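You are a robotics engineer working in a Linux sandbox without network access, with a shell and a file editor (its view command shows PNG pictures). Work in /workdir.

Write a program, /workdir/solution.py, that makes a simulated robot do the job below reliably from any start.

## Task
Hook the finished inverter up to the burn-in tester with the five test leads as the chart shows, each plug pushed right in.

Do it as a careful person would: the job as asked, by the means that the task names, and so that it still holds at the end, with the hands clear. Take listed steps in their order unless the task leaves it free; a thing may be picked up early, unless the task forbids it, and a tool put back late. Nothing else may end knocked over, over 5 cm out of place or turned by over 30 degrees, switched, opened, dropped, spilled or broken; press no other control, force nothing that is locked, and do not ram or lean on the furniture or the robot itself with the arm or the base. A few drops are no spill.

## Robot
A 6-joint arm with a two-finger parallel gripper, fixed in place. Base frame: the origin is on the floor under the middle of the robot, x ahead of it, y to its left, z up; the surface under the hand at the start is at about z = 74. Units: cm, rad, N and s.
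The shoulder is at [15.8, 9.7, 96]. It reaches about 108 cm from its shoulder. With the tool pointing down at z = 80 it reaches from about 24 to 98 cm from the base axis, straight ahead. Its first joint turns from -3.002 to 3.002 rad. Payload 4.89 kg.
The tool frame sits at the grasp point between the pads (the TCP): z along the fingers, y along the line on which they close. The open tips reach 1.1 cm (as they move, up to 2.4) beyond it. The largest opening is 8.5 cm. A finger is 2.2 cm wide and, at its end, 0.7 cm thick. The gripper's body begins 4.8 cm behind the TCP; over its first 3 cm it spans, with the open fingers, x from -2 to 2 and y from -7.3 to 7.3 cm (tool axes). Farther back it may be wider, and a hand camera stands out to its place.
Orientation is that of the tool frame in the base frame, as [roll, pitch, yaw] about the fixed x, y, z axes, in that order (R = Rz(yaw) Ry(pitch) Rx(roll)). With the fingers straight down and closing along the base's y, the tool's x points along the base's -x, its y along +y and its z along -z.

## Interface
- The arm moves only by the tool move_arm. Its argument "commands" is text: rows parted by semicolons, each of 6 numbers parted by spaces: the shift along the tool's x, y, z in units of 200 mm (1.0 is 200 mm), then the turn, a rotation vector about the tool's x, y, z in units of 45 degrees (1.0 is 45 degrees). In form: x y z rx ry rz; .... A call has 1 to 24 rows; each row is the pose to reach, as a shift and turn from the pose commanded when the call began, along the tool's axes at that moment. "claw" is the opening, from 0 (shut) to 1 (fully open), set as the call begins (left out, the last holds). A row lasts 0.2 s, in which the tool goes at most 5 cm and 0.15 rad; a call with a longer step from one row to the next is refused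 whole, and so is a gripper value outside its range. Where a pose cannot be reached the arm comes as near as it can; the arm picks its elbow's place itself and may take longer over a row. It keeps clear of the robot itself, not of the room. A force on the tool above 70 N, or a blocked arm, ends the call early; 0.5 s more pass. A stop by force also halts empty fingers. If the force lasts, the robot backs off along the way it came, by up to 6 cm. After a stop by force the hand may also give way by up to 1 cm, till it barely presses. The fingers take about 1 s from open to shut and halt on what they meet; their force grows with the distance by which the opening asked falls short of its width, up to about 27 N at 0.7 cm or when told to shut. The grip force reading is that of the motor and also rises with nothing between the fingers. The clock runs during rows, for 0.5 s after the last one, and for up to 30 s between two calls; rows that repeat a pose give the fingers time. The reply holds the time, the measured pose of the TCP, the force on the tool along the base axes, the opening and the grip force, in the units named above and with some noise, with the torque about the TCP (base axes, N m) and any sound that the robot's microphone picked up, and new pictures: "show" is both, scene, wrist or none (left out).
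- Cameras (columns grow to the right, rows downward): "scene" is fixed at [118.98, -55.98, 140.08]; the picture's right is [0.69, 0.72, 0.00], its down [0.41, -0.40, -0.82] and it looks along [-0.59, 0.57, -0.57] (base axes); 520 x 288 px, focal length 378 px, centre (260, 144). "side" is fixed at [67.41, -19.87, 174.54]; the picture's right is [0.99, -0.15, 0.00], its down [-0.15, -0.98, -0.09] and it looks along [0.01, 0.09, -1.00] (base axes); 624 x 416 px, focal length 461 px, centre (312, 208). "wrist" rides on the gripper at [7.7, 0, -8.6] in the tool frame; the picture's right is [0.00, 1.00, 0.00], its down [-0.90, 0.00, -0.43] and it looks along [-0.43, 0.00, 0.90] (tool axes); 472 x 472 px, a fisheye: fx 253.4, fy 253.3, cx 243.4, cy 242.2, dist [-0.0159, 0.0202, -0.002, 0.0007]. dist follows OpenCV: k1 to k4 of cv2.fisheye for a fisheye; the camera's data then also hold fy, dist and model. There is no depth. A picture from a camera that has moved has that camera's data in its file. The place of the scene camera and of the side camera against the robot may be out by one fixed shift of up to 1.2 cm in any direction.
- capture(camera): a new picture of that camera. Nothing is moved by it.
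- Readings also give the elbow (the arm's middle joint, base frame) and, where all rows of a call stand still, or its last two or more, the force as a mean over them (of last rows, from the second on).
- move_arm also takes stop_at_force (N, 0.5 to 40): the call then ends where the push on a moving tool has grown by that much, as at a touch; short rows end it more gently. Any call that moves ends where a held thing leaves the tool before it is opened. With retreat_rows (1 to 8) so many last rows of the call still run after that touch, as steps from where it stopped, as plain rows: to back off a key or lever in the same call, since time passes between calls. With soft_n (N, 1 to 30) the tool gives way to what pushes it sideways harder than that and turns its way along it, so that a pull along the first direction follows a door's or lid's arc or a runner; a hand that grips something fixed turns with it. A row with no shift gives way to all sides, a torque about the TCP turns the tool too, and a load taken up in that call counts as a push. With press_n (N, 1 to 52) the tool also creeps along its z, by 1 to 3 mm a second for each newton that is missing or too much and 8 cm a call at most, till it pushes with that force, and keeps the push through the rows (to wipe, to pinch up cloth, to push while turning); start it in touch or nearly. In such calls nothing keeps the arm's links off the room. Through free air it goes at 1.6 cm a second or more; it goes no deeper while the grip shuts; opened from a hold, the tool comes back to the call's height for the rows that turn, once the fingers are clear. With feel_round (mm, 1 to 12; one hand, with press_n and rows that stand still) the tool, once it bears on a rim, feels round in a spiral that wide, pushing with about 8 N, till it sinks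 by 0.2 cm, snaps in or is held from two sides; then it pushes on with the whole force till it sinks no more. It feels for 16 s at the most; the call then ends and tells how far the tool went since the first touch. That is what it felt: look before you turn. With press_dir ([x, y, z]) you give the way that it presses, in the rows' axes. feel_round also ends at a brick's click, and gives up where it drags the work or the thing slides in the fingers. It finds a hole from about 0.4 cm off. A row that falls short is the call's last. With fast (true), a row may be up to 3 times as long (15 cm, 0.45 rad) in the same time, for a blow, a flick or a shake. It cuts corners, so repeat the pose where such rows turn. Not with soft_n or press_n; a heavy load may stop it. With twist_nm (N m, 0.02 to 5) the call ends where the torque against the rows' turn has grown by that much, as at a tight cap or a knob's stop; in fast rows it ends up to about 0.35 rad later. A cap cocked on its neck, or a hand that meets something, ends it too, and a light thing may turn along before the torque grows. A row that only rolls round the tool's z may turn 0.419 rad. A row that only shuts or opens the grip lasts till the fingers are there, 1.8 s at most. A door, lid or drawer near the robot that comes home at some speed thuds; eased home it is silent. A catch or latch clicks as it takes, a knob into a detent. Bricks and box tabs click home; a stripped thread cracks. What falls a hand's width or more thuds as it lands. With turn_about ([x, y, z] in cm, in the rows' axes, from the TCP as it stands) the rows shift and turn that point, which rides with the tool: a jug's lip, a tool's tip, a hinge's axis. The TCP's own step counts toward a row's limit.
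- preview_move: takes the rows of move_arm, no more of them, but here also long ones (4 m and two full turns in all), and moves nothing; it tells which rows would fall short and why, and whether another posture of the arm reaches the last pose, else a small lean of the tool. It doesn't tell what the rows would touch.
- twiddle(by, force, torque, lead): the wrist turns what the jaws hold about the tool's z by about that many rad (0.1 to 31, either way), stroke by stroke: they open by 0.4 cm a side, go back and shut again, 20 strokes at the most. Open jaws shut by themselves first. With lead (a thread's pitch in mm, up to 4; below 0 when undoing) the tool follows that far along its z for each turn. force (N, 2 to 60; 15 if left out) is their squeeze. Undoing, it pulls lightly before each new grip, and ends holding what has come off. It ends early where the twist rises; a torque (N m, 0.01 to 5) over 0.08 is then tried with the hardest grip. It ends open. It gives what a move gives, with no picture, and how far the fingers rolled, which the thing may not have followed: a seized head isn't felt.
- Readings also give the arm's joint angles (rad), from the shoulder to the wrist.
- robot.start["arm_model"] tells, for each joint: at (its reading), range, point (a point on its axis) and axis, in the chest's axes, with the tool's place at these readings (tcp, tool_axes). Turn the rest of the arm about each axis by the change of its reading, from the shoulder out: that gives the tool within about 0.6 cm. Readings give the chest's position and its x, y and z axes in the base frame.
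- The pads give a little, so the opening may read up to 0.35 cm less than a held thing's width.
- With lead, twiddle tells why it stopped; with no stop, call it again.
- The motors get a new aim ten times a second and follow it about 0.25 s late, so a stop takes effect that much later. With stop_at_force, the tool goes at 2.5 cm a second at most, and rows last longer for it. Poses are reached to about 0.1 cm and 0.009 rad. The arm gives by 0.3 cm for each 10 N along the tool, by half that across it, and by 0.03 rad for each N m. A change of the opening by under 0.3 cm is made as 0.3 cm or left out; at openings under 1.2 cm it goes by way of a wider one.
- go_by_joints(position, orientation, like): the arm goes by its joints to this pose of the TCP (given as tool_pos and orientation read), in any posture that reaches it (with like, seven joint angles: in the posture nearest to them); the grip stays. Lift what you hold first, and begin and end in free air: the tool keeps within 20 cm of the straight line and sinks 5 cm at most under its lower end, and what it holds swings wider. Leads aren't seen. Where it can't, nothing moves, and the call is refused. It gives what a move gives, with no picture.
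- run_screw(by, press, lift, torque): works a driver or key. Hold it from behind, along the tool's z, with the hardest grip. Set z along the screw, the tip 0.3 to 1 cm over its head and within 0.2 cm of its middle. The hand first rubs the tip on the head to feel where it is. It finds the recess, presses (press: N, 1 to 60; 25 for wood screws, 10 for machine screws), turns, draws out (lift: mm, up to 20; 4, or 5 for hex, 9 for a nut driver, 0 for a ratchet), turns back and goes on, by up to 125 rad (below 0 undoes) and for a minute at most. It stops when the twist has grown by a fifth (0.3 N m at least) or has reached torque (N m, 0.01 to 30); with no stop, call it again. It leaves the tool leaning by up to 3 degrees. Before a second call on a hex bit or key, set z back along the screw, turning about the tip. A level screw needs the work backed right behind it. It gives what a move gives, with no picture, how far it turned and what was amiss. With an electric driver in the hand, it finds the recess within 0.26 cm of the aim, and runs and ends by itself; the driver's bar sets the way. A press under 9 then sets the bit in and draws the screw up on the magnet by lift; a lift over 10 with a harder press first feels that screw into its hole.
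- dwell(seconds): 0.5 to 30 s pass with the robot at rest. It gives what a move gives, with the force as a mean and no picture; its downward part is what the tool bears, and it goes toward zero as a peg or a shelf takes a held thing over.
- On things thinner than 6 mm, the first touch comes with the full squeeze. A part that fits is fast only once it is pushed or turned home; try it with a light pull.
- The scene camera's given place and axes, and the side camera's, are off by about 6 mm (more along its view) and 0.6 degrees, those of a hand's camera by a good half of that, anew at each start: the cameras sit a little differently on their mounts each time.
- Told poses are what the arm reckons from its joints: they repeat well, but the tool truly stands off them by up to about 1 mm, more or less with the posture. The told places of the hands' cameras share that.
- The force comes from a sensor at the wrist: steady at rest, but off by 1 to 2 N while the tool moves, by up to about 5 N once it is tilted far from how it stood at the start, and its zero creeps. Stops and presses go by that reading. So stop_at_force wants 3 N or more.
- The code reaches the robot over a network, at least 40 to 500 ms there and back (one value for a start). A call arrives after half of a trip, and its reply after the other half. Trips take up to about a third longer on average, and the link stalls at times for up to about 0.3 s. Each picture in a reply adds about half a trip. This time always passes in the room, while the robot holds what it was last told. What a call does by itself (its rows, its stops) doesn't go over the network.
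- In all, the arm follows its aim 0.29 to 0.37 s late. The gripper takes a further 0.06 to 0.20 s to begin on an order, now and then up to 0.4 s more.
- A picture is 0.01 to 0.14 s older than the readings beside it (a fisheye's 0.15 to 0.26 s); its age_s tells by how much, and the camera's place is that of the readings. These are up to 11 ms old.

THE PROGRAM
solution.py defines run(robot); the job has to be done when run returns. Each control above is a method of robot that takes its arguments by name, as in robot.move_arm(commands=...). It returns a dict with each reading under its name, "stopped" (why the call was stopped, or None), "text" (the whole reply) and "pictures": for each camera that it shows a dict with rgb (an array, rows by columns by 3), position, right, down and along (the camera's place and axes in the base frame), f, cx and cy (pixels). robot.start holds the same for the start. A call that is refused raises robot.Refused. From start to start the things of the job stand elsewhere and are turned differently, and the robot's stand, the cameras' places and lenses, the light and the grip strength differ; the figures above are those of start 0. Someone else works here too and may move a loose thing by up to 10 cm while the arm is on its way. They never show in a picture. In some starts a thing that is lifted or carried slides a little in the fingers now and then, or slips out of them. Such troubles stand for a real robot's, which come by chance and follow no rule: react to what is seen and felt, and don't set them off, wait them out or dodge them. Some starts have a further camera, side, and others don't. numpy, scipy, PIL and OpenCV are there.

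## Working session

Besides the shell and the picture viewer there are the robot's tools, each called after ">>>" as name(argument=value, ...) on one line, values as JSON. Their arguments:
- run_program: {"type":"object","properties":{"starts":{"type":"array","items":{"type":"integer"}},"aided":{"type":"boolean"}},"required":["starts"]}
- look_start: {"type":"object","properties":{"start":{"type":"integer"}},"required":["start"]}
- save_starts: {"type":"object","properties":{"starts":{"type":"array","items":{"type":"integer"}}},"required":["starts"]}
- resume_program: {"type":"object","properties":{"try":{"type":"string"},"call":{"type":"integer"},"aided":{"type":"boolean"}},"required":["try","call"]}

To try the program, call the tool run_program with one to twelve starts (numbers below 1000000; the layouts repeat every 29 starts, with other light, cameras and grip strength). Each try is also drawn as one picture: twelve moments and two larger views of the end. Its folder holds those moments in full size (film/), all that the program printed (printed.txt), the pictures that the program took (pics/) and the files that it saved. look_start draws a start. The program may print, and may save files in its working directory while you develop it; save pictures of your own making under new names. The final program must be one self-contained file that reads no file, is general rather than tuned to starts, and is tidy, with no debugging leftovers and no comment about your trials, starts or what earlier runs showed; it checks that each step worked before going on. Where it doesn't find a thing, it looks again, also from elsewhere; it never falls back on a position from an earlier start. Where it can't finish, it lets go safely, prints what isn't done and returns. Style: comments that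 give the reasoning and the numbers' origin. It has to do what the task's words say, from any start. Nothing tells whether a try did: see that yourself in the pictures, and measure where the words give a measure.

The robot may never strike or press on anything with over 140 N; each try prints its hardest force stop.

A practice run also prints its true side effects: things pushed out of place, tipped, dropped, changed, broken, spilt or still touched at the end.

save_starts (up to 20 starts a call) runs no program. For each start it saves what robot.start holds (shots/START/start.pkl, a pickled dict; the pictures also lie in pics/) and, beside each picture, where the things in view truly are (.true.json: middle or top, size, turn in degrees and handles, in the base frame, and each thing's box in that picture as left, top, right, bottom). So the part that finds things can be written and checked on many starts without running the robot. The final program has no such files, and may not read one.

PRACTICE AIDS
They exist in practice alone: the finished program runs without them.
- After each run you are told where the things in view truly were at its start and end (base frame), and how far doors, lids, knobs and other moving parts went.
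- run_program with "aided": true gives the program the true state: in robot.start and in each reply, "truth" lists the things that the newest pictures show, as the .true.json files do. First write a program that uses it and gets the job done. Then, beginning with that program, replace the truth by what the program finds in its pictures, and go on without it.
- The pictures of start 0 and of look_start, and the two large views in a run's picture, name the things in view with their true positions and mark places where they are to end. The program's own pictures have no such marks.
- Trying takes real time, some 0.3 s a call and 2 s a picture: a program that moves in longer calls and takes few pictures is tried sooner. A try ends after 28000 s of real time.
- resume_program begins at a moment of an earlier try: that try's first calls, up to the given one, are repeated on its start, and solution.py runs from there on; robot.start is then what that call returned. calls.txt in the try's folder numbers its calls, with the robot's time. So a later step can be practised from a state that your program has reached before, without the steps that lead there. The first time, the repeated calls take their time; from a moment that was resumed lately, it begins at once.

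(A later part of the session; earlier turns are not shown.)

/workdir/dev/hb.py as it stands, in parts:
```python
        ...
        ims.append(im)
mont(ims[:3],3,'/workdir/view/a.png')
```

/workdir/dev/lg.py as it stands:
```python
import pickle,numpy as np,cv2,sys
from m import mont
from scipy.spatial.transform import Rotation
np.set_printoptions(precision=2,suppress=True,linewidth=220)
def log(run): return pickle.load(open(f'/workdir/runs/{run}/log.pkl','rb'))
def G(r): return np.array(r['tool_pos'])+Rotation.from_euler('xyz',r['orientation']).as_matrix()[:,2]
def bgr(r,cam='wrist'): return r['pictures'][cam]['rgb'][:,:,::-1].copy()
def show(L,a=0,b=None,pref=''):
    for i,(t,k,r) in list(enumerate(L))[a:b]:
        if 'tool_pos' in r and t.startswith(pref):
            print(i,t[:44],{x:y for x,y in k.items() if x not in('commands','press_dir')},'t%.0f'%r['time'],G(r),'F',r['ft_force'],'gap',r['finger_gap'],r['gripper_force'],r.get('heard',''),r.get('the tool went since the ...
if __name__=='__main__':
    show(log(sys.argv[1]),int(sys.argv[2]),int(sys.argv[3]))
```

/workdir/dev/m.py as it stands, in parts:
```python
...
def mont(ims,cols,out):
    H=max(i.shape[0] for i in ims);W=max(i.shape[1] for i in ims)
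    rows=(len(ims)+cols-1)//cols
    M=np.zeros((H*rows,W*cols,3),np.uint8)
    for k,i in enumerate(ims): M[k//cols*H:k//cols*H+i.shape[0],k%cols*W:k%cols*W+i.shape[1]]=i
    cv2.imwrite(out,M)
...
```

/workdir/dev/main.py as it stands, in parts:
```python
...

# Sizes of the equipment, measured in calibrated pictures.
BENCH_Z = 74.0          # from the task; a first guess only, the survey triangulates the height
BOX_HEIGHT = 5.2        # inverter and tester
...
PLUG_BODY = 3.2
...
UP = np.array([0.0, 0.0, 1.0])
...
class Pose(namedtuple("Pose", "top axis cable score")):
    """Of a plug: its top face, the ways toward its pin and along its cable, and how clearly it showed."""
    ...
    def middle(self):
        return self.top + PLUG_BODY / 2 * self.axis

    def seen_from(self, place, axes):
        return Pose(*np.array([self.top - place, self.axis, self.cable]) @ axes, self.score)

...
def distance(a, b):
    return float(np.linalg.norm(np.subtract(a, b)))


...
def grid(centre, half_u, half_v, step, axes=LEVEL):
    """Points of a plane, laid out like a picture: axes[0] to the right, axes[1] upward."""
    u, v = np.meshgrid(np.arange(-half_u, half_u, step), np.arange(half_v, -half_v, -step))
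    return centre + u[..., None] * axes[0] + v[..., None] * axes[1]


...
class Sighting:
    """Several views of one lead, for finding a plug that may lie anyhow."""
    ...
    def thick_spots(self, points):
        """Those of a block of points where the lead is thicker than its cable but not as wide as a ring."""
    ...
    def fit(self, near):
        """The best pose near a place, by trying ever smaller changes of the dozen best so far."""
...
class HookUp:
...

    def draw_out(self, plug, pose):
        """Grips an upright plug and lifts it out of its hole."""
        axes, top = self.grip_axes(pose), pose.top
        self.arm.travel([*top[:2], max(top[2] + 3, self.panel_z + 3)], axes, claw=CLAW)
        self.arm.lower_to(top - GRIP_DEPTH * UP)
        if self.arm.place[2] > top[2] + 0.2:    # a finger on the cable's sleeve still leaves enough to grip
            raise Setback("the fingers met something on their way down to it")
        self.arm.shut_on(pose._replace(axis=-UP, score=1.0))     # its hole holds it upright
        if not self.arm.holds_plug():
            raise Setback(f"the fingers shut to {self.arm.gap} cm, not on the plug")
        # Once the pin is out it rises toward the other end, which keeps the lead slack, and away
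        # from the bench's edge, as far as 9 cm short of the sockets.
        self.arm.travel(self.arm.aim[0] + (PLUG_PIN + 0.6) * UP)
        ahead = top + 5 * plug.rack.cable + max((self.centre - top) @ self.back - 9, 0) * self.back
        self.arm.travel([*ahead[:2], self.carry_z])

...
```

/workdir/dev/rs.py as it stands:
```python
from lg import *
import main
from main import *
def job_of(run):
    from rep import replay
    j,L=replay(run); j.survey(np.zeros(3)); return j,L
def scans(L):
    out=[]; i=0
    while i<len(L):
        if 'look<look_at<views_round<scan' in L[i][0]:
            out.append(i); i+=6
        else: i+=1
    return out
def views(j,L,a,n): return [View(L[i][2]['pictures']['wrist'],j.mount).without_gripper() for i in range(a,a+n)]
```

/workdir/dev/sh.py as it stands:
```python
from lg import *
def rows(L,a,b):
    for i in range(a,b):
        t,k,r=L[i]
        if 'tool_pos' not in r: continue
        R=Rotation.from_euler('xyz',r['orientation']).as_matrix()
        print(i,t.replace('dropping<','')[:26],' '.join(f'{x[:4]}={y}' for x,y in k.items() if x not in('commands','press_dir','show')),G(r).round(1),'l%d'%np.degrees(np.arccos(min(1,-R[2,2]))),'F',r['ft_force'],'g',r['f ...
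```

```bash
cd /workdir/dev; cat > t1.py <<'E'
from sh import *
import sys
for run,who in (('015_start213','blue I'),('015_start213','brown T'),('015_start215','blue T')):
    L=log(run); idx=[i for i,(t,k,r) in enumerate(L) if t.startswith(who)]
    print(run,who)
    n=0
    for i in idx:
        t,k,r=L[i]
        if 'scan' in t: break
        if any(w in t for w in ('draw_out','push_in')) and 'hover' not in t:
            R=Rotation.from_euler('xyz',r['orientation']).as_matrix()
            print(i,t.replace('dropping<','')[7:30],' '.join(f'{x[:4]}={y}' for x,y in k.items() if x not in('commands','press_dir','show')),G(r).round(2),'F',r['ft_force'],'g',r['finger_gap'],r['gripper_force'],r.get('the tool went since the first touch',''),(r['stopped'] or '')[15:40])
E
python t1.py
```

```text
015_start213 blue I
70 draw_out<draw_out<conne claw=0.35 [50.93  3.14 82.06] F [0.2, 0.1, 0.4] g 3.04 0.1  
71 lower_to<draw_out<draw_ stop=4 [50.92  3.15 77.59] F [-0.3, 0.0, 0.4] g 3.04 0.1  
72 lower_to<draw_out<draw_  [50.92  3.14 77.72] F [0.2, -0.2, 0.5] g 3.04 0.1  
73 shut_on<shutting<draw_o claw=0 [50.92  3.18 77.71] F [-0.1, 2.1, 0.2] g 1.24 35.3  
74 draw_out<draw_out<conne  [50.88  3.12 80.15] F [0.4, -0.4, -0.5] g 1.27 6.5  
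75 draw_out<draw_out<conne  [55.87  6.01 87.26] F [-0.3, -0.1, -0.8] g 1.27 35.5  
77 push_in<connect<connect stop=5 [65.54 13.39 82.41] F [0.5, 0.1, 1.3] g 1.27 36.2  2: the force on the tool 
78 press_down<push_in<conn pres=14 feel=4 [65.44 13.25 82.38] F [-0.3, 0.0, 1.0] g 1.27 35.5 [-0.11, -0.17, -0.03] 10: it sank and bears aga
79 rise_to<push_in<connect  [65.45 13.26 87.27] F [-0.2, 0.0, -0.1] g 1.27 36.0  
81 push_in<connect<connect stop=5 [65.54 13.4  82.37] F [-0.3, -0.4, 0.8] g 1.27 35.8  2: the force on the tool 
82 press_down<push_in<conn pres=14 feel=8 [65.53 13.29 82.36] F [-0.5, 0.8, 1.0] g 1.27 35.2 [-0.06, -0.12, -0.01] 10: it sank and bears aga
83 rise_to<push_in<connect  [65.56 13.32 87.34] F [0.0, 0.0, -0.6] g 1.27 36.4  
85 push_in<connect<connect stop=5 [65.55 13.35 82.37] F [0.2, 0.0, 0.3] g 1.24 35.5  2: the force on the tool 
86 press_down<push_in<conn pres=14 feel=12 [65.58 13.38 82.38] F [-0.5, 0.7, 0.3] g 1.24 35.9 [0.08, 0.0, 0.0] 10: it sank and bears aga
87 rise_to<push_in<connect  [65.62 13.37 87.3 ] F [0.0, 0.2, -0.9] g 1.24 35.6  
015_start213 brown T
151  draw_out<draw_out<conn claw=0.35 [94.47  0.46 82.15] F [-0.3, -0.2, 0.4] g 3.04 0.2  
152  lower_to<draw_out<draw stop=4 [94.45  0.47 77.84] F [-1.0, -0.2, 3.8] g 3.04 0.1  
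153  lower_to<draw_out<draw  [94.41  0.47 78.04] F [-1.1, -0.4, 0.3] g 3.04 0.3  
154  shut_on<shutting<draw_ claw=0 [94.41  0.46 78.08] F [-0.9, -0.6, 0.2] g 1.24 35.8  
155  draw_out<draw_out<conn  [94.38  0.49 80.4 ] F [-0.6, -0.6, 0.0] g 1.27 15.9  
156  draw_out<draw_out<conn  [89.43  6.14 87.26] F [-0.1, -0.3, -0.3] g 1.27 35.5  
158  push_in<connect<connec stop=5 [90.21 13.47 83.04] F [0.3, -0.3, 1.3] g 1.27 36.4  2: the force on the tool 
159  press_down<push_in<con pres=14 feel=4 [90.16 13.43 82.82] F [3.1, -1.0, 7.2] g 1.24 35.8 [-0.05, 0.0, -0.22] 
160  rise_to<push_in<connec  [89.99 13.6  86.75] F [0.0, -0.3, -0.8] g 1.24 35.7  
162  push_in<connect<connec stop=5 [90.26 13.37 82.82] F [0.2, -0.4, 1.1] g 1.24 35.7  2: the force on the tool 
163  press_down<push_in<con pres=14 feel=8 [89.67 13.16 82.71] F [1.1, -5.8, 9.7] g 1.24 36.5 [-0.58, -0.19, -0.11] 
164  rise_to<push_in<connec  [89.54 13.41 86.67] F [-0.4, -0.5, -0.3] g 1.24 35.8  
166  push_in<connect<connec stop=5 [90.26 13.39 82.69] F [0.3, -0.2, 1.2] g 1.24 35.9  2: the force on the tool 
167  press_down<push_in<con pres=14 feel=12 [89.66 13.5  82.64] F [-0.5, -5.8, 9.7] g 1.24 35.5 [-0.61, 0.13, -0.05] 
168  rise_to<push_in<connec  [89.61 13.76 86.72] F [-0.1, -0.3, 0.0] g 1.24 36.2  
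015_start215 blue T
56 draw_out<draw_out<conne claw=0.35 [ 96.98 -11.63  82.45] F [-0.3, 0.3, -0.1] g 3.03 0.0  
57 lower_to<draw_out<draw_ stop=4 [ 97.   -11.64  78.07] F [0.3, -0.2, 0.2] g 3.03 0.1  
58 lower_to<draw_out<draw_  [ 96.99 -11.63  78.28] F [0.2, -0.3, 0.2] g 3.03 0.0  
59 shutting<draw_out<draw_  [ 97.   -11.65  78.49] F [0.4, -0.5, -0.7] g 3.03 0.1  
60 shutting<draw_out<draw_ claw=0 [ 97.   -11.66  78.47] F [0.1, -1.1, -0.3] g 1.29 34.8  
61 draw_out<draw_out<conne  [ 97.02 -11.61  80.83] F [0.3, -0.3, -0.6] g 1.29 34.4  
62 draw_out<draw_out<conne  [91.95 -8.92 87.51] F [0.1, -0.6, -0.4] g 1.29 34.7  
64 push_in<connect<connect stop=5 [84.79 -1.46 83.26] F [-0.1, -0.5, 0.6] g 1.29 35.2  2: the force on the tool 
65 press_down<push_in<conn pres=14 feel=4 [84.83 -1.39 83.14] F [-2.6, -3.2, 8.1] g 1.23 34.5 [0.04, 0.06, -0.1] 
66 rise_to<push_in<connect  [84.82 -1.22 87.04] F [-0.4, -0.1, -0.4] g 1.23 34.7  
68 push_in<connect<connect stop=5 [84.76 -1.43 83.12] F [0.6, 0.0, 1.1] g 1.23 35.0  2: the force on the tool 
69 press_down<push_in<conn pres=14 feel=8 [84.13 -1.32 83.06] F [1.1, -4.2, 7.0] g 1.23 34.9 [-0.64, 0.11, -0.07] 
70 rise_to<push_in<connect  [84.11 -1.11 87.12] F [-0.2, -0.1, -0.6] g 1.23 35.0  
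72 push_in<connect<connect stop=5 [84.8  -1.4  83.07] F [0.0, -0.1, 0.4] g 1.23 34.4  2: the force on the tool 
73 press_down<push_in<conn pres=14 feel=12 [84.68 -2.06 83.  ] F [4.0, 0.1, 8.3] g 1.23 34.6 [-0.14, -0.65, -0.04] 
74 rise_to<push_in<connect  [84.5  -2.   87.12] F [-0.4, 0.1, -0.5] g 1.23 34.8  
```

```bash
cd /workdir/dev; cat > t2.py <<'E'
from sh import *
import glob
L=log('015_start213')
print(L[78][2]['text'][:1500]); print(L[77][2]['text'][:900])
for run in ('015_start211','015_start213','015_start215','015_start221','015_start223','015_start219'):
    L=log(run)
    for i,(t,k,r) in enumerate(L):
        if 'feel_round' in k and not r['stopped']:
            z=L[i-2][2]; F=np.array(r['ft_force'])-z['ft_force']; T=np.array(r['ft_torque'])-z['ft_torque']
            panel={'015_start213':78.7}.get(run,79.3)
            rz=panel-r['tool_pos'][2]
            # T = r x F
            ry=(T[0]*100+rz*F[1])/F[2]; rx=(rz*F[0]-T[1]*100)/F[2]
            R=Rotation.from_euler('xyz',r['orientation']).as_matrix()
            print(run[-3:],i,t[:8],k['feel_round'],F,np.round(T,3).tolist(),'zero',z['ft_torque'],'r tool',R.T@[rx,ry,rz])
E
python t2.py
```

```text
time: 180.0
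tool_pos: [65.41, 13.21, 83.38]
orientation: [3.105, -0.024, 1.923]
ft_force: [-0.3, 0.0, 1.0]
mean force: [0.18, -0.05, 8.26]
ft_torque: [-0.06, 0.02, 0.01]
finger_gap: 1.27
gripper_force: 35.5
joint angles: [-0.017, 0.478, 0.0, 1.831, 2.337, 1.534, 1.201]
elbow: [25.61, 0.38, 133.71]
joints allow a turn about the tool's z of: [1.745, -4.189]
the tool went since the first touch: [-0.11, -0.17, -0.03]
chest position: [-0.01, 0.01, 95.99]
chest axes: [[1.0, 0.0, 0.0], [0.0, 1.0, 0.0], [0.0, 0.0, 1.0]]
stopped in row 10: it sank and bears again, or is held from two sides; the commanded pose is now the measured one
time: 172.6
tool_pos: [65.54, 13.39, 83.41]
orientation: [3.14, 0.005, 1.92]
ft_force: [0.5, 0.1, 1.3]
ft_torque: [-0.02, -0.09, 0.02]
finger_gap: 1.27
gripper_force: 36.2
joint angles: [0.002, 0.49, 0.0, 1.801, 2.297, 1.574, 1.222]
elbow: [25.99, 0.71, 133.49]
joints allow a turn about the tool's z of: [1.745, -4.189]
chest position: [-0.01, 0.01, 95.99]
chest axes: [[1.0, 0.0, 0.0], [0.0, 1.0, 0.0], [0.0, 0.0, 1.0]]
stopped in row 2: the force on the tool changed by as much as was asked; the commanded pose now lies on the row's line, as far along as the tool got
211 52 blue I p 4 [0.5 0.8 6.4] [-0.03, -0.04, 0.01] zero [0.02, -0.06, 0.01] r tool [-1.12 -0.14  5.07]
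211 56 blue I p 8 [-1.1 -4.5  9. ] [-0.29, 0.1, -0.06] zero [0.02, -0.03, 0.0] r tool [-0.47 -0.69  5.01]
211 60 blue I p 12 [-0.5 -4.2  8.2] [-0.28, -0.09, 0.0] zero [-0.05, 0.02, -0.02] r tool [-1.27  1.01  4.96]
213 159 brown T  4 [ 3.4 -0.6  7.5] [0.08, -0.18, -0.04] zero [0.07, -0.04, -0.03] r tool [0.42 0.44 5.24]
213 163 brown T  8 [ 1.6 -5.5 10. ] [-0.08, 0.05, 0.01] zero [0.06, -0.06, -0.04] r tool [0.39 1.94 5.1 ]
213 167 brown T  12 [ 0.  -5.7  9.9] [-0.03, 0.07, 0.03] zero [0.03, -0.06, -0.05] r tool [-0.31  1.57  5.29]
213 193 brown T  4 [ 0.5 -2.   8.4] [-0.06, 0.01, 0.04] zero [0.15, 0.09, 0.0] r tool [-4.08 -0.38  2.71]
213 197 brown T  8 [3.5 0.7 7. ] [0.04, -0.12, 0.01] zero [0.13, 0.1, 0.04] r tool [-4.05 -0.66  2.33]
213 201 brown T  12 [3.8 0.8 6.2] [-0.01, -0.09, 0.08] zero [0.15, 0.08, -0.02] r tool [-4.39 -1.5   1.6 ]
215 65 blue T p 4 [-2.5 -2.8  8.2] [-0.18, 0.16, 0.0] zero [0.05, -0.01, 0.04] r tool [2.27 0.27 4.26]
215 69 blue T p 8 [ 1.3 -4.4  7.2] [-0.17, 0.06, 0.07] zero [-0.02, -0.01, 0.01] r tool [1.65 1.77 4.39]
215 73 blue T p 12 [4.1 0.1 8.7] [-0.04, -0.2, 0.02] zero [0.02, -0.01, 0.03] r tool [ 2.02 -0.24  4.2 ]
221 37 green T  4 [-0.3  2.1  8. ] [-0.06, 0.06, -0.01] zero [0.06, 0.05, 0.01] r tool [ 3.61 -0.14  3.8 ]
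221 41 green T  8 [4.2 0.5 6.5] [0.05, -0.07, 0.08] zero [-0.05, -0.02, -0.03] r tool [1.93 2.1  4.4 ]
221 45 green T  12 [4.3 0.  7.1] [-0.01, -0.09, 0.06] zero [-0.02, -0.01, -0.02] r tool [2.26 1.51 4.22]
223 37 green T  4 [ 0.9 -0.3  6.1] [-0.18, 0.04, 0.03] zero [0.05, 0.05, 0.03] r tool [4.65 0.43 3.97]
223 41 green T  8 [ 0.3 -4.5  7.7] [-0.22, 0.01, 0.03] zero [-0.02, 0.09, 0.03] r tool [1.66 0.4  4.98]
223 45 green T  12 [ 4.7 -0.8  6.9] [0.13, -0.08, 0.1] zero [-0.1, -0.01, -0.02] r tool [0.36 3.17 5.4 ]
223 116 green T  4 [-1.7  1.2  8.3] [-0.01, -0.07, -0.12] zero [0.09, 0.05, 0.16] r tool [-3.89  2.01  2.85]
223 120 green T  8 [4.6 1.9 8.4] [-0.1, -0.12, -0.01] zero [0.09, -0.02, 0.07] r tool [-5.4  -0.19  0.67]
223 124 green T  12 [-0.9 -3.2  7.7] [-0.22, -0.08, -0.16] zero [0.08, 0.05, 0.16] r tool [-3.96  1.8   2.71]
219 85 blue I p 4 [0.2 4.4 8.5] [0.02, -0.02, 0.03] zero [-0.02, -0.16, -0.01] r tool [-2.22 -0.67  4.9 ]
219 89 blue I p 8 [-4.8  1.4 10. ] [-0.26, 0.08, -0.11] zero [-0.01, -0.07, -0.02] r tool [-3.4   0.13  4.25]
219 93 blue I p 12 [1.4 3.5 6.1] [-0.2, -0.12, 0.09] zero [0.03, -0.09, -0.02] r tool [-5.43 -0.94  3.69]
```

```bash
cd /workdir/dev; cat m.py; cat > t3.py <<'E'
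from sh import *
ims=[]
def first(L,who):
    return next(i for i,(t,k,r) in enumerate(L) if t.startswith(who) and 'hover' in t and r.get('pictures'))
for run,who in (('015_start213','green T'),('015_start213','brown T'),('015_start215','blue T'),('015_start221','green T'),('015_start213','brown I'),('015_start213','blue I'),('015_start211','blue I'),('015_start219','blue I')):
    L=log(run)
    try: i=first(L,who)
    except StopIteration: continue
    im=cv2.resize(bgr(L[i][2])[190:350,160:320],None,fx=2.5,fy=2.5,interpolation=cv2.INTER_CUBIC)
    cv2.putText(im,run[-3:]+' '+who,(5,20),0,0.6,(0,0,255),2); ims.append(im)
while len(ims)<8: ims.append(ims[0]*0)
cv2.imwrite('/workdir/view/a.png',np.vstack([np.hstack(ims[:4]),np.hstack(ims[4:8])]))
E
python t3.py
```

```text
import sys,cv2,numpy as np,glob,os
def mont(ims,cols,out):
    H=max(i.shape[0] for i in ims);W=max(i.shape[1] for i in ims)
    rows=(len(ims)+cols-1)//cols
    M=np.zeros((H*rows,W*cols,3),np.uint8)
    for k,i in enumerate(ims): M[k//cols*H:k//cols*H+i.shape[0],k%cols*W:k%cols*W+i.shape[1]]=i
    cv2.imwrite(out,M)
if __name__=='__main__':
    out=sys.argv[1]; cols=int(sys.argv[2]); sc=float(sys.argv[3]); crop=eval(sys.argv[4])
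    ims=[]
    for f in sys.argv[5:]:
        im=cv2.imread(f)
        if crop: im=im[crop[1]:crop[3],crop[0]:crop[2]]
        im=cv2.resize(im,None,fx=sc,fy=sc,interpolation=cv2.INTER_CUBIC if sc>=1 else cv2.INTER_AREA)
        cv2.putText(im,os.path.basename(f)[:-4],(3,14),0,0.45,(0,255,255),1); ims.append(im)
    mont(ims,cols,out)
```

View /workdir/view/a.png

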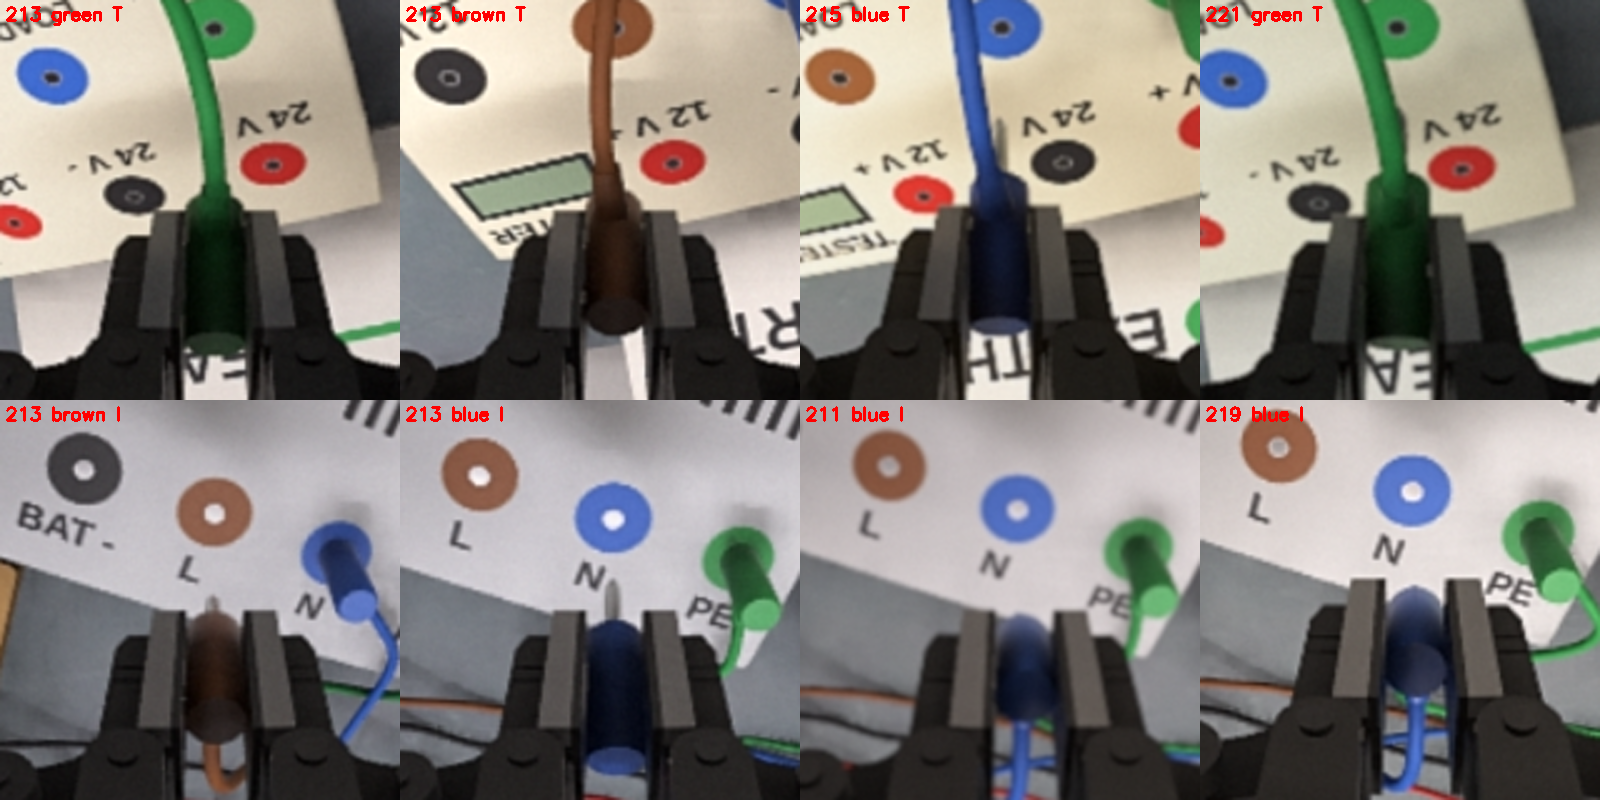

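```bash
cd /workdir/dev; cat > t4.py <<'E'
from sh import *
L=log('015_start223')
idx=[i for i,(t,k,r) in enumerate(L) if 'press_on_top' in t]
a=idx[0]
rows(L,a-7,a+5)
for i in idx[4:]: rows(L,i,i+1)
ims=[]
cu=[i for i,(t,k,r) in enumerate(L) if 'close_up' in t and r.get('pictures') and i>a][:4]
mont([cv2.resize(bgr(L[i][2])[40:300,100:380],None,fx=1.5,fy=1.5) for i in cu],4,'/workdir/view/a.png')
E
python t4.py
```

```text
146 green T shut_on<shutting<p claw=0 [77.2 13.5 81.3] l14 F [0.4, -0.2, -0.4] g 1.27 38.8  
147 green T pick_up<connect<co  [77.2 13.5 87.6] l15 F [-0.2, -0.3, -0.3] g 1.27 38.7  
148 green T look<hover<push_in  [74.1  7.8 88. ] l62 F [1.6, 0.7, 0.6] g 1.27 38.4  
149 green T push_in<connect<co stop=5 [74.1  7.9 83.7] l62 F [1.1, 1.4, 1.9] g 1.27 38.6  2: the force on the tool 
150 green T press_down<push_in pres=14 feel=4 [74.2  7.8 83.1] l64 F [0.9, 1.3, 2.4] g 1.27 38.9  10: it sank and bears aga
151 green T push_in<connect<co claw=0.35 [74.2  7.8 83.1] l64 F [1.0, 1.0, 0.9] g 3.04 0.0  
152 green T rise_to<push_in<co  [74.2  7.9 87.5] l63 F [1.1, 0.9, -0.2] g 3.04 0.1  
153 green T press_on_top<conne claw=0 [74.5  8.7 87.6] l0 F [-0.2, -0.2, -0.7] g 0.0 28.3  
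154 green T press_on_top<conne stop=4 [74.5  8.7 85. ] l0 F [0.4, 0.1, 0.8] g 0.0 28.6  1: the force on the tool 
155 green T press_down<press_o pres=48 [74.6  8.5 85. ] l0 F [-8.7, -2.0, 49.2] g 0.0 29.1  
156 green T rise_to<press_on_t  [74.5  8.8 85.1] l0 F [0.2, 0.4, 0.3] g 0.0 28.3  
157 green T let_go<connect_lea claw=0.35 [74.5  8.7 85.2] l0 F [0.4, 0.3, 0.1] g 2.99 0.0  
171 green T press_on_top<conne claw=0 [74.4  8.7 87.6] l0 F [0.7, -0.5, 0.2] g 0.0 30.5  
172 green T press_on_top<conne stop=4 [74.5  8.7 85. ] l0 F [0.8, 0.8, 1.6] g 0.0 28.8  1: the force on the tool 
173 green T press_down<press_o pres=48 [74.5  8.5 85. ] l0 F [-9.4, -1.3, 47.9] g 0.0 29.0  
174 green T rise_to<press_on_t  [74.5  8.7 85.1] l0 F [1.1, 0.0, 0.7] g 0.0 31.4  
189 green T press_on_top<conne claw=0 [74.5  8.6 87.6] l0 F [0.4, -0.4, -0.2] g 0.0 31.1  
190 green T press_on_top<conne stop=4 [74.5  8.7 85. ] l0 F [0.5, -0.1, 1.4] g 0.0 29.1  1: the force on the tool 
191 green T press_down<press_o pres=48 [74.6  8.6 85. ] l0 F [-9.4, -1.3, 48.5] g 0.0 28.8  
192 green T rise_to<press_on_t  [74.4  8.7 85.1] l0 F [0.5, 0.2, 0.2] g 0.0 31.6  
207 green T press_on_top<conne claw=0 [74.5  8.6 87.6] l0 F [0.3, 0.0, -0.4] g 0.0 31.4  
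208 green T press_on_top<conne stop=4 [74.5  8.6 84.9] l0 F [0.0, -0.1, -0.2] g 0.0 31.6  1: the force on the tool 
209 green T press_down<press_o pres=48 [74.6  8.7 83.8] l0 F [-7.3, 0.9, 47.8] g 0.0 28.6 snap 
210 green T rise_to<press_on_t  [74.5  8.7 85.3] l0 F [0.9, -0.2, 0.2] g 0.0 31.6  
```

View /workdir/view/a.png

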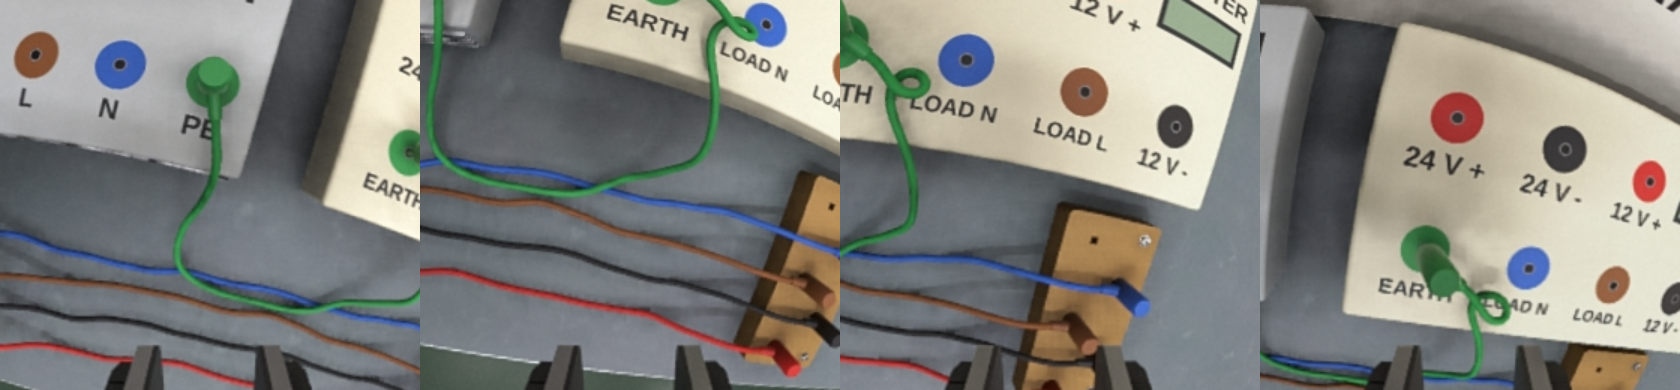

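```bash
cd /workdir/dev; cat > t5.py <<'E'
from sh import *
L=log('015_start213')
rows(L,186,212)
mont([cv2.resize(bgr(L[i][2]),None,fx=.85,fy=.85) for i in range(190,214) if L[i][2].get('pictures',{}).get('wrist')][:8],4,'/workdir/view/a.png')
E
python t5.py
```

```text
186 brown T pick_up<connect<co claw=0.35 [86.5 18.7 87.3] l27 F [-0.3, -1.0, 0.2] g 3.04 0.0  
187 brown T lower_to<pick_up<c stop=4 [86.5 18.8 80.8] l27 F [0.1, -0.7, 1.1] g 3.04 0.4  2: the force on the tool 
188 brown T lower_to<pick_up<c  [86.5 18.8 81.1] l27 F [-0.8, -0.6, 0.4] g 3.04 0.1  
189 brown T shut_on<shutting<p claw=0 [86.5 18.7 81.1] l27 F [-0.3, -0.7, 0.2] g 1.27 35.8  
190 brown T pick_up<connect<co  [86.5 18.6 87.2] l27 F [-0.5, -0.4, 0.1] g 1.27 35.8  
191 brown T look<hover<push_in  [90.3 12.  87.8] l62 F [0.6, -0.9, -0.8] g 1.27 35.9  
192 brown T push_in<connect<co stop=5 [90.4 12.  83.4] l62 F [1.0, -1.2, 0.9] g 1.27 35.4  2: the force on the tool 
193 brown T press_down<push_in pres=14 feel=4 [90.3 12.1 83.1] l62 F [1.1, -2.9, 7.6] g 1.24 35.6  
194 brown T rise_to<push_in<co  [90.2 12.3 87. ] l62 F [1.3, -1.0, -0.5] g 1.24 35.3  
195 brown T look<hover<push_in  [90.3 12.  87.9] l62 F [0.9, -0.6, -0.8] g 1.24 35.4  
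196 brown T push_in<connect<co stop=5 [90.4 12.  83.1] l62 F [1.0, -1.1, 1.1] g 1.24 36.1  2: the force on the tool 
197 brown T press_down<push_in pres=14 feel=8 [90.4 11.3 82.9] l62 F [4.4, 0.1, 6.2] g 1.24 36.0  
198 brown T rise_to<push_in<co  [90.3 11.3 87. ] l62 F [0.8, -0.8, -0.6] g 1.24 35.6  
199 brown T look<hover<push_in  [90.4 12.  87.9] l62 F [0.4, -1.2, -0.6] g 1.24 35.8  
200 brown T push_in<connect<co stop=5 [90.4 12.1 82.9] l62 F [1.1, -0.3, 0.9] g 1.24 35.7  2: the force on the tool 
201 brown T press_down<push_in pres=14 feel=12 [90.2 11.3 82.9] l62 F [4.2, -0.4, 5.6] g 1.24 35.5  
202 brown T rise_to<push_in<co  [90.1 11.4 86.9] l62 F [0.5, -1.4, -0.9] g 1.24 36.0  
203 brown T rise_to<lay_aside<  [90.1 11.4 87.4] l62 F [0.5, -0.8, -1.1] g 1.24 36.0  
204 brown T lay_aside<connect_  [87.4 18.2 87.4] l0 F [-0.1, -0.7, -0.4] g 1.24 35.8  
205 brown T let_go<connect_lea stop=4 [87.4 18.2 81.1] l0 F [0.2, 0.3, 0.7] g 1.24 34.9  3: the force on the tool 
206 brown T let_go<connect_lea claw=0.35 [87.4 18.2 81.1] l0 F [-0.2, 0.2, 0.4] g 2.91 0.1  
207 brown T let_go<connect_lea  [87.4 18.2 87.2] l0 F [-0.4, -0.3, -0.8] g 2.91 0.0  
208 brown T rise_to<views_roun claw=0.35 [87.4 18.2 87.2] l0 F [-0.6, -0.4, -0.4] g 2.91 0.1  
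209 look<look_at<views_round<s  [62.  -6.3 95. ] l7 F [0.2, 0.2, -0.4] g 2.91 0.1  
210 look<look_at<views_round<s  [61.6  7.  95.3] l5 F [-0.1, -0.4, -0.6] g 2.91 0.1  
211 look<look_at<views_round<s  [73.9  6.1 95.1] l10 F [-0.6, -0.2, -0.1] g 2.91 0.0  
```

View /workdir/view/a.png

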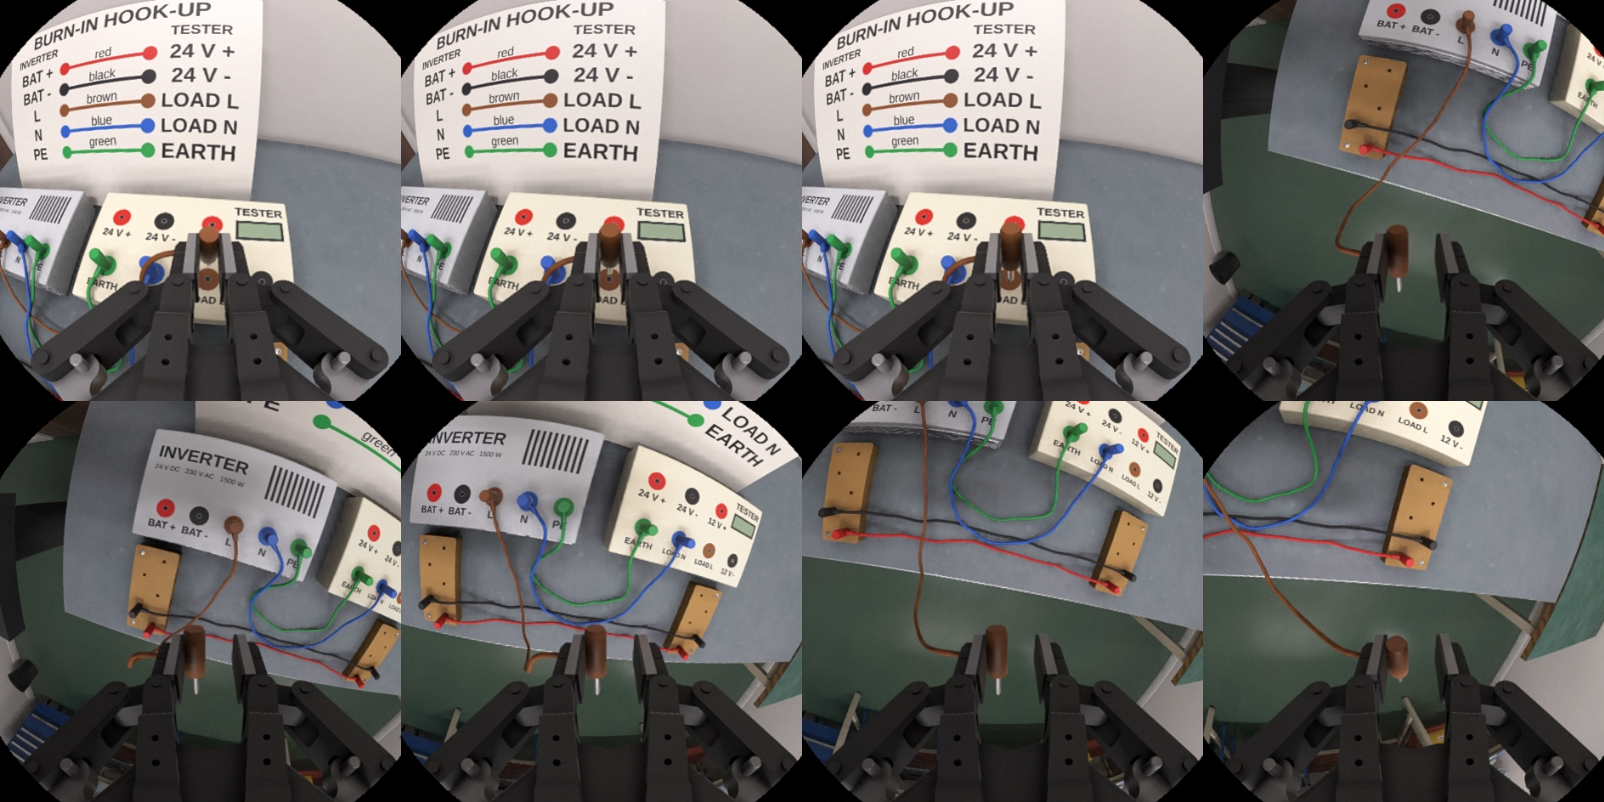

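```bash
cd /workdir/dev; cat > t6.py <<'E'
from sh import *
L=log('015_start211')
idx=[i for i,(t,k,r) in enumerate(L) if t.startswith('red T') and ('pick_up' in t or 'lay_aside' in t)]
for i in idx[:36]:
    if 'stop_at_force' in L[i][1] or 'claw' in L[i][1] and L[i][1]['claw']==0 or 'lay' in L[i][0]: rows(L,i,i+1)
cu=[i for i,(t,k,r) in enumerate(L) if 'close_up' in t and r.get('pictures')][-4:]
ims=[cv2.resize(bgr(L[i][2])[20:280,110:370],None,fx=1.5,fy=1.5) for i in cu]
L=log('015_start220')
idx=[i for i,(t,k,r) in enumerate(L) if t.startswith('brown T') and ('pick_up' in t or 'lay_aside' in t)]
for i in idx[:36]:
    if 'stop_at_force' in L[i][1] or 'claw' in L[i][1] and L[i][1]['claw']==0 or 'lay' in L[i][0]: rows(L,i,i+1)
cu=[i for i,(t,k,r) in enumerate(L) if 'close_up' in t and r.get('pictures')]
sc=[i for i,(t,k,r) in enumerate(L) if '<scan' in t and r.get('pictures')]
print(cu,sc)
ims+=[cv2.resize(bgr(L[i][2])[20:280,110:370],None,fx=1.5,fy=1.5) for i in [cu[1],cu[3],sc[-2],sc[-1]]]
mont(ims,4,'/workdir/view/a.png')
E
python t6.py
```

```text
229 red T lower_to<pick_up<con stop=4 [88.1 11.4 77.6] l28 F [-2.2, -0.2, 1.2] g 2.99 0.1  
231 red T shut_on<shutting<pic claw=0 [88.1 11.4 77.9] l28 F [-2.2, 0.4, 0.0] g 0.29 36.7  
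233 red T rise_to<lay_aside<co  [88.2 11.5 87.5] l27 F [-2.5, -0.1, -1.1] g 0.29 36.6  
234 red T lay_aside<connect_le  [81.  20.3 87.5] l0 F [0.1, -0.4, -0.7] g 0.29 36.5  
252 red T lower_to<pick_up<con stop=4 [84.1 21.8 82.7] l26 F [1.1, -1.4, 0.4] g 2.99 0.1  2: the force on the tool 
256 red T lower_to<pick_up<con stop=4 [83.7 22.2 83.1] l27 F [0.2, -1.6, 0.4] g 2.97 0.0  2: the force on the tool 
260 red T lower_to<pick_up<con stop=4 [82.2 19.3 83.5] l15 F [-1.7, -0.3, 0.2] g 2.99 0.0  2: the force on the tool 
265 red T lower_to<pick_up<con stop=4 [83.3 20.7 83.6] l24 F [1.1, 0.3, 0.0] g 2.99 0.0  2: the force on the tool 
269 red T lower_to<pick_up<con stop=4 [85.4 21.2 83.5] l28 F [-1.5, 0.8, -0.1] g 2.99 0.1  2: the force on the tool 
302 red T lower_to<pick_up<con stop=4 [82.7 21.7 81.8] l28 F [-1.6, 0.0, 1.5] g 3.04 0.0  2: the force on the tool 
306 red T lower_to<pick_up<con stop=4 [82.  22.1 81.8] l28 F [-1.9, 0.3, 1.6] g 3.04 0.1  2: the force on the tool 
108 brown T lower_to<pick_up<c stop=4 [100.   -4.6  78.1] l31 F [-1.1, -0.1, 1.5] g 3.0 0.1  3: the force on the tool 
110 brown T shut_on<shutting<p claw=0 [100.   -4.5  78.3] l31 F [-1.6, -0.1, 0.1] g 0.0 25.0  
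113 brown T lower_to<pick_up<c stop=4 [98.7 -7.7 77.9] l14 F [0.4, 0.4, 1.6] g 3.0 0.1  3: the force on the tool 
115 brown T shut_on<shutting<p claw=0 [98.7 -7.7 78.1] l14 F [0.3, 0.4, 0.0] g 0.07 30.6  
118 brown T lower_to<pick_up<c stop=4 [97.7 -8.1 77.6] l12 F [0.0, 0.9, 1.6] g 2.96 0.5  3: the force on the tool 
120 brown T shut_on<shutting<p claw=0 [97.7 -8.2 77.9] l12 F [0.2, 0.3, -0.1] g 0.0 24.7  
123 brown T lower_to<pick_up<c stop=4 [101.1  -8.   78.2] l33 F [-0.5, 0.2, 2.3] g 3.0 0.0  3: the force on the tool 
125 brown T shut_on<shutting<p claw=0 [101.1  -8.   78.4] l33 F [-0.5, 0.8, 0.6] g 0.0 24.9  
128 brown T lower_to<pick_up<c stop=4 [100.9  -7.4  78.2] l33 F [-0.7, 0.4, 2.2] g 3.0 0.1  3: the force on the tool 
130 brown T shut_on<shutting<p claw=0 [101.   -7.4  78.4] l33 F [-1.1, 0.4, 0.0] g 0.0 25.0  
[103, 104, 105, 106, 142, 143, 144, 145, 156, 157, 158, 159, 179, 180, 181, 182, 193, 194, 195, 196, 207, 208, 209, 210] [96, 97, 98, 99, 100, 101, 135, 136, 137, 138, 139, 140, 149, 150, 151, 152, 153, 154, 163, 164, 165, 166, 167, 168, 172, 173, 174, 175, 176, 177, 186, 187, 188, 189, 190, 191, 200, 201, 202, 203, 204, 205]
```

View /workdir/view/a.png

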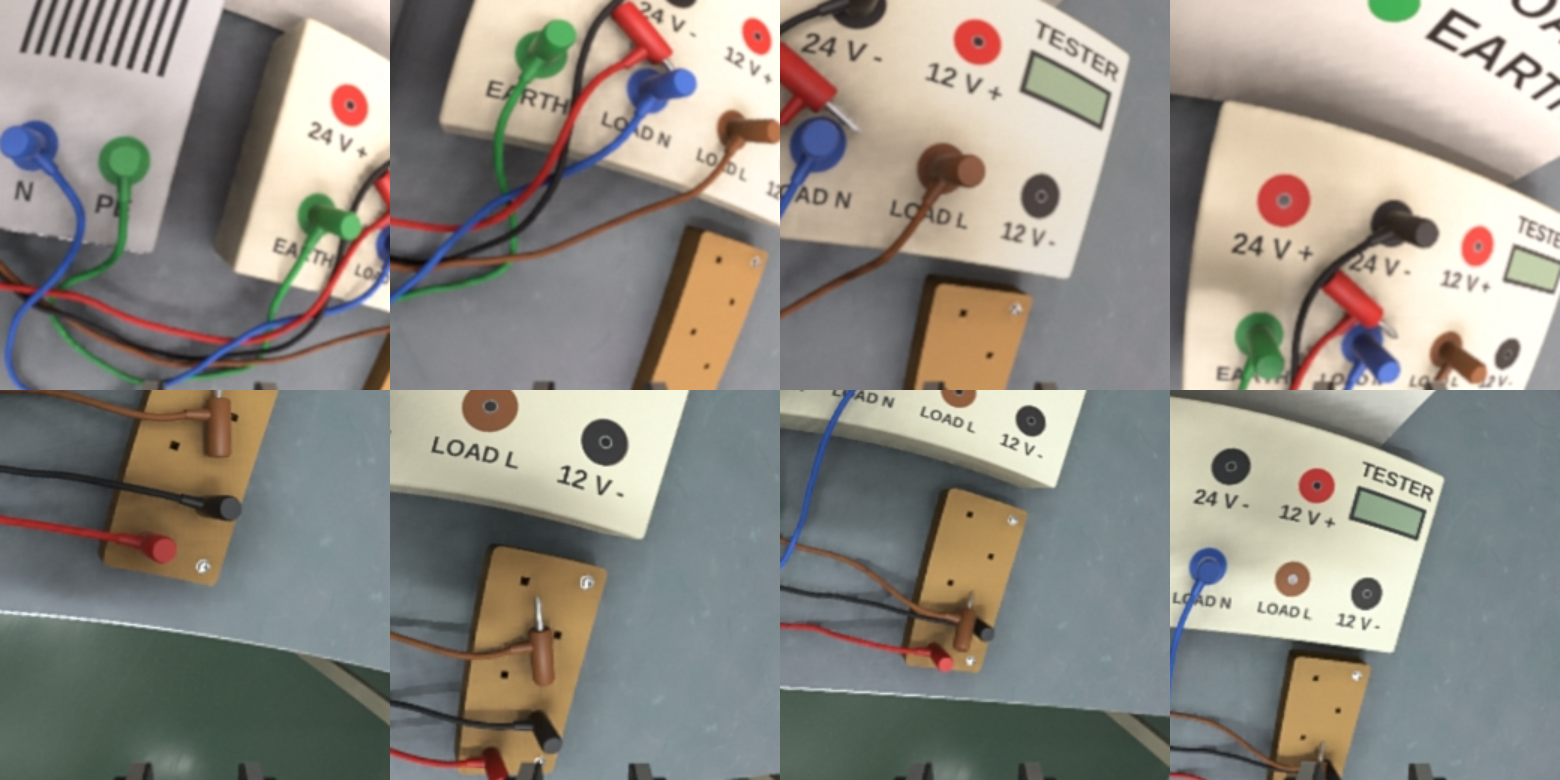

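```bash
cd /workdir/dev; cat > t7.py <<'E'
from lg import *
L=log('015_start220'); m=L[0][2]['arm_model']
for k,v in m.items():
    if isinstance(v,list) and isinstance(v[0],dict):
        for j in v: print(j)
    else: print(k,v)
print(L[0][2]['chest position'])
E
python t7.py
```

```text
at [-0.81961, -0.07156, 0.0, 1.85598, 1.78425, 1.57115, -0.81978]
range [[-2.96706, 2.96706], [-1.65806, 1.95477], [0.0, 0.0], [0.03491, 2.86234], [-1.15192, 4.76475], [-2.96706, 2.96706], [-3.05433, 3.05433]]
point [[6.0, 0.0, 0.0], [16.09, 9.42, 0.0], [16.09, 9.42, 0.0], [4.44, 2.7, 42.39], [30.58, -25.3, 34.08], [39.86, -16.63, 34.08], [46.69, -23.94, 24.08]]
axis [[0.0, 0.0, 1.0], [0.7309, 0.6825, 0.0], [0.0, 0.0, 0.0], [0.7309, 0.6825, 0.0], [-0.7309, -0.6825, 0.0], [-0.6825, 0.7309, 0.0002], [-0.0003, -0.0001, -1.0]]
slides [False, False, False, False, False, False, False]
tcp [46.68, -23.94, 9.87]
tool_axes [[-1.0, -0.0002, 0.0003], [-0.0002, 1.0, -0.0001], [-0.0003, -0.0001, -1.0]]
[0.01, -0.01, 96.0]
```

```bash
cd /workdir/dev; cat > t8.py <<'E'
from rs import *
j,L=job_of('015_start220')
for a in scans(L)[1:4]:
    s=Sighting(views(j,L,a,6),'brown',j.hues)
    block = np.array([grid(j.centre - 9 * j.back + z * UP, 38, 23, 0.4, j.frame) for z in np.arange(-BOX_HEIGHT - 0.8, PLUG_BODY, 0.4)])
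    sp=s.thick_spots(block); g=sorted([s.fit(p) for p in sp[:30]],key=lambda p:-p.score)
    print(a,len(sp),[(p.middle.round(1),round(p.score,2)) for p in g[:4]])
    p=s.fit(np.array([100.9,-11.6,77.6])); print('  at truth',p.middle,p.axis,p.score,[x for x in sp if distance(x,p.middle)<2.5])
print([p.rack.top for p in j.leads['black']])
E
python t8.py
```

```text
135 4 [(array([101. , -12.5,  77.8]), np.float64(0.14)), (array([94.8,  3.6, 79.7]), np.float64(0.12)), (array([66. ,  3.7, 80.7]), np.float64(0.12)), (array([67.5, 10.1, 70.5]), np.float64(0.02))]
  at truth [101.   -12.46  77.86] [ 0.32  0.62 -0.72] 0.14428318080534164 [array([100.94, -11.99,  77.89])]
149 5 [(array([100.8, -12.4,  78. ]), np.float64(0.16)), (array([94.9,  3.6, 79.5]), np.float64(0.16)), (array([66. ,  3.6, 80.7]), np.float64(0.13)), (array([66.4,  5.6, 76. ]), np.float64(0.03))]
  at truth [100.79 -12.39  78.06] [ 0.33  0.62 -0.71] 0.16649840289374204 [array([100.94, -11.99,  77.49])]
163 4 [(array([100.9, -12.4,  78. ]), np.float64(0.2)), (array([66. ,  3.6, 80.7]), np.float64(0.12)), (array([95.1,  3.6, 79.3]), np.float64(0.12)), (array([66.9,  8.8, 70.7]), np.float64(0.02))]
  at truth [100.87 -12.37  77.97] [ 0.36  0.61 -0.71] 0.20684354506851196 [array([100.54, -11.99,  78.29])]
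[array([ 55.82, -12.  ,  79.29]), array([101.96, -12.09,  79.29])]
```

```bash
cd /workdir/dev; cat > ih_data.py <<'E'
from rs import *
import glob,os,pickle
from multiprocessing import Pool
def one(run):
    try: j,L=job_of(run)
    except Exception as e: print(run,'x',e); return []
    out=[]
    for i,(t,k,r) in enumerate(L):
        if k.get('claw')==0 and 'draw_out' in t and 'dropping' not in t.split('<')[0] and abs(r['finger_gap']-1.3)<.3:
            who=t[:t.index(' ')+2]
            n=next((n for n in range(i,min(i+8,len(L))) if 'hover' in L[n][0] and L[n][0].startswith(who)),None)
            if n is None or abs(L[n][2]['finger_gap']-1.3)>.3: continue
            m=next((m for m in range(n,min(n+5,len(L))) if 'stop_at_force' in L[m][1]),None)
            if m is None or m+1>=len(L): continue
            forced='shutting<draw' in L[i-1][0] and 'lower_to' not in L[i-1][0]
            p0=L[i-2][2] if forced else L[i-1][2]
            top=G(p0)+1.2*UP
            R=Rotation.from_euler('xyz',r['orientation']).as_matrix()
            held=Pose(top,-UP,R[:,0],1).seen_from(G(r),R)
            out.append(dict(run=run,who=who,forced=forced,held=tuple(held),hover=L[n][2],touch={x:y for x,y in L[m][2].items() if x!='pictures'},feel=L[m+1][2]['stopped'] if 'feel_round' in L[m+1][1] else 'none',dip=L[i+1][2]['gripper_force']/r['gripper_force'],mount=j.mount,hues=j.hues,panel=j.panel_z))
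    return out
runs=sorted(os.path.basename(os.path.dirname(p)) for p in glob.glob('/workdir/runs/*/log.pkl'))
runs=[r for r in runs if r[:3] in('007','013','014','015')]
print(runs)
with Pool(2) as p: D=sum(p.map(one,runs),[])
pickle.dump(D,open('ih.pkl','wb')); print(len(D),sum(d['forced'] for d in D),[(d['run'],d['who'],round(d['dip'],2)) for d in D if d['dip']<.75])
E
time python ih_data.py
```

```text
['007_start100', '007_start101', '007_start102', '007_start103', '007_start104', '007_start105', '007_start106', '007_start107', '007_start108', '007_start109', '013_start211', '013_start212', '014_start213', '014_start214', '014_start215', '014_start216', '014_start217', '014_start218', '015_start211', '015_start213', '015_start215', '015_start219', '015_start220', '015_start221', '015_start222', '015_start223']
107 10 [('013_start211', 'red T', 0.27), ('014_start213', 'black T', 0.29), ('015_start213', 'blue I', 0.18), ('015_start213', 'blue T', 0.01), ('015_start213', 'brown T', 0.44)]
real	0m50.272s
user	1m29.033s
sys	0m3.827s
```

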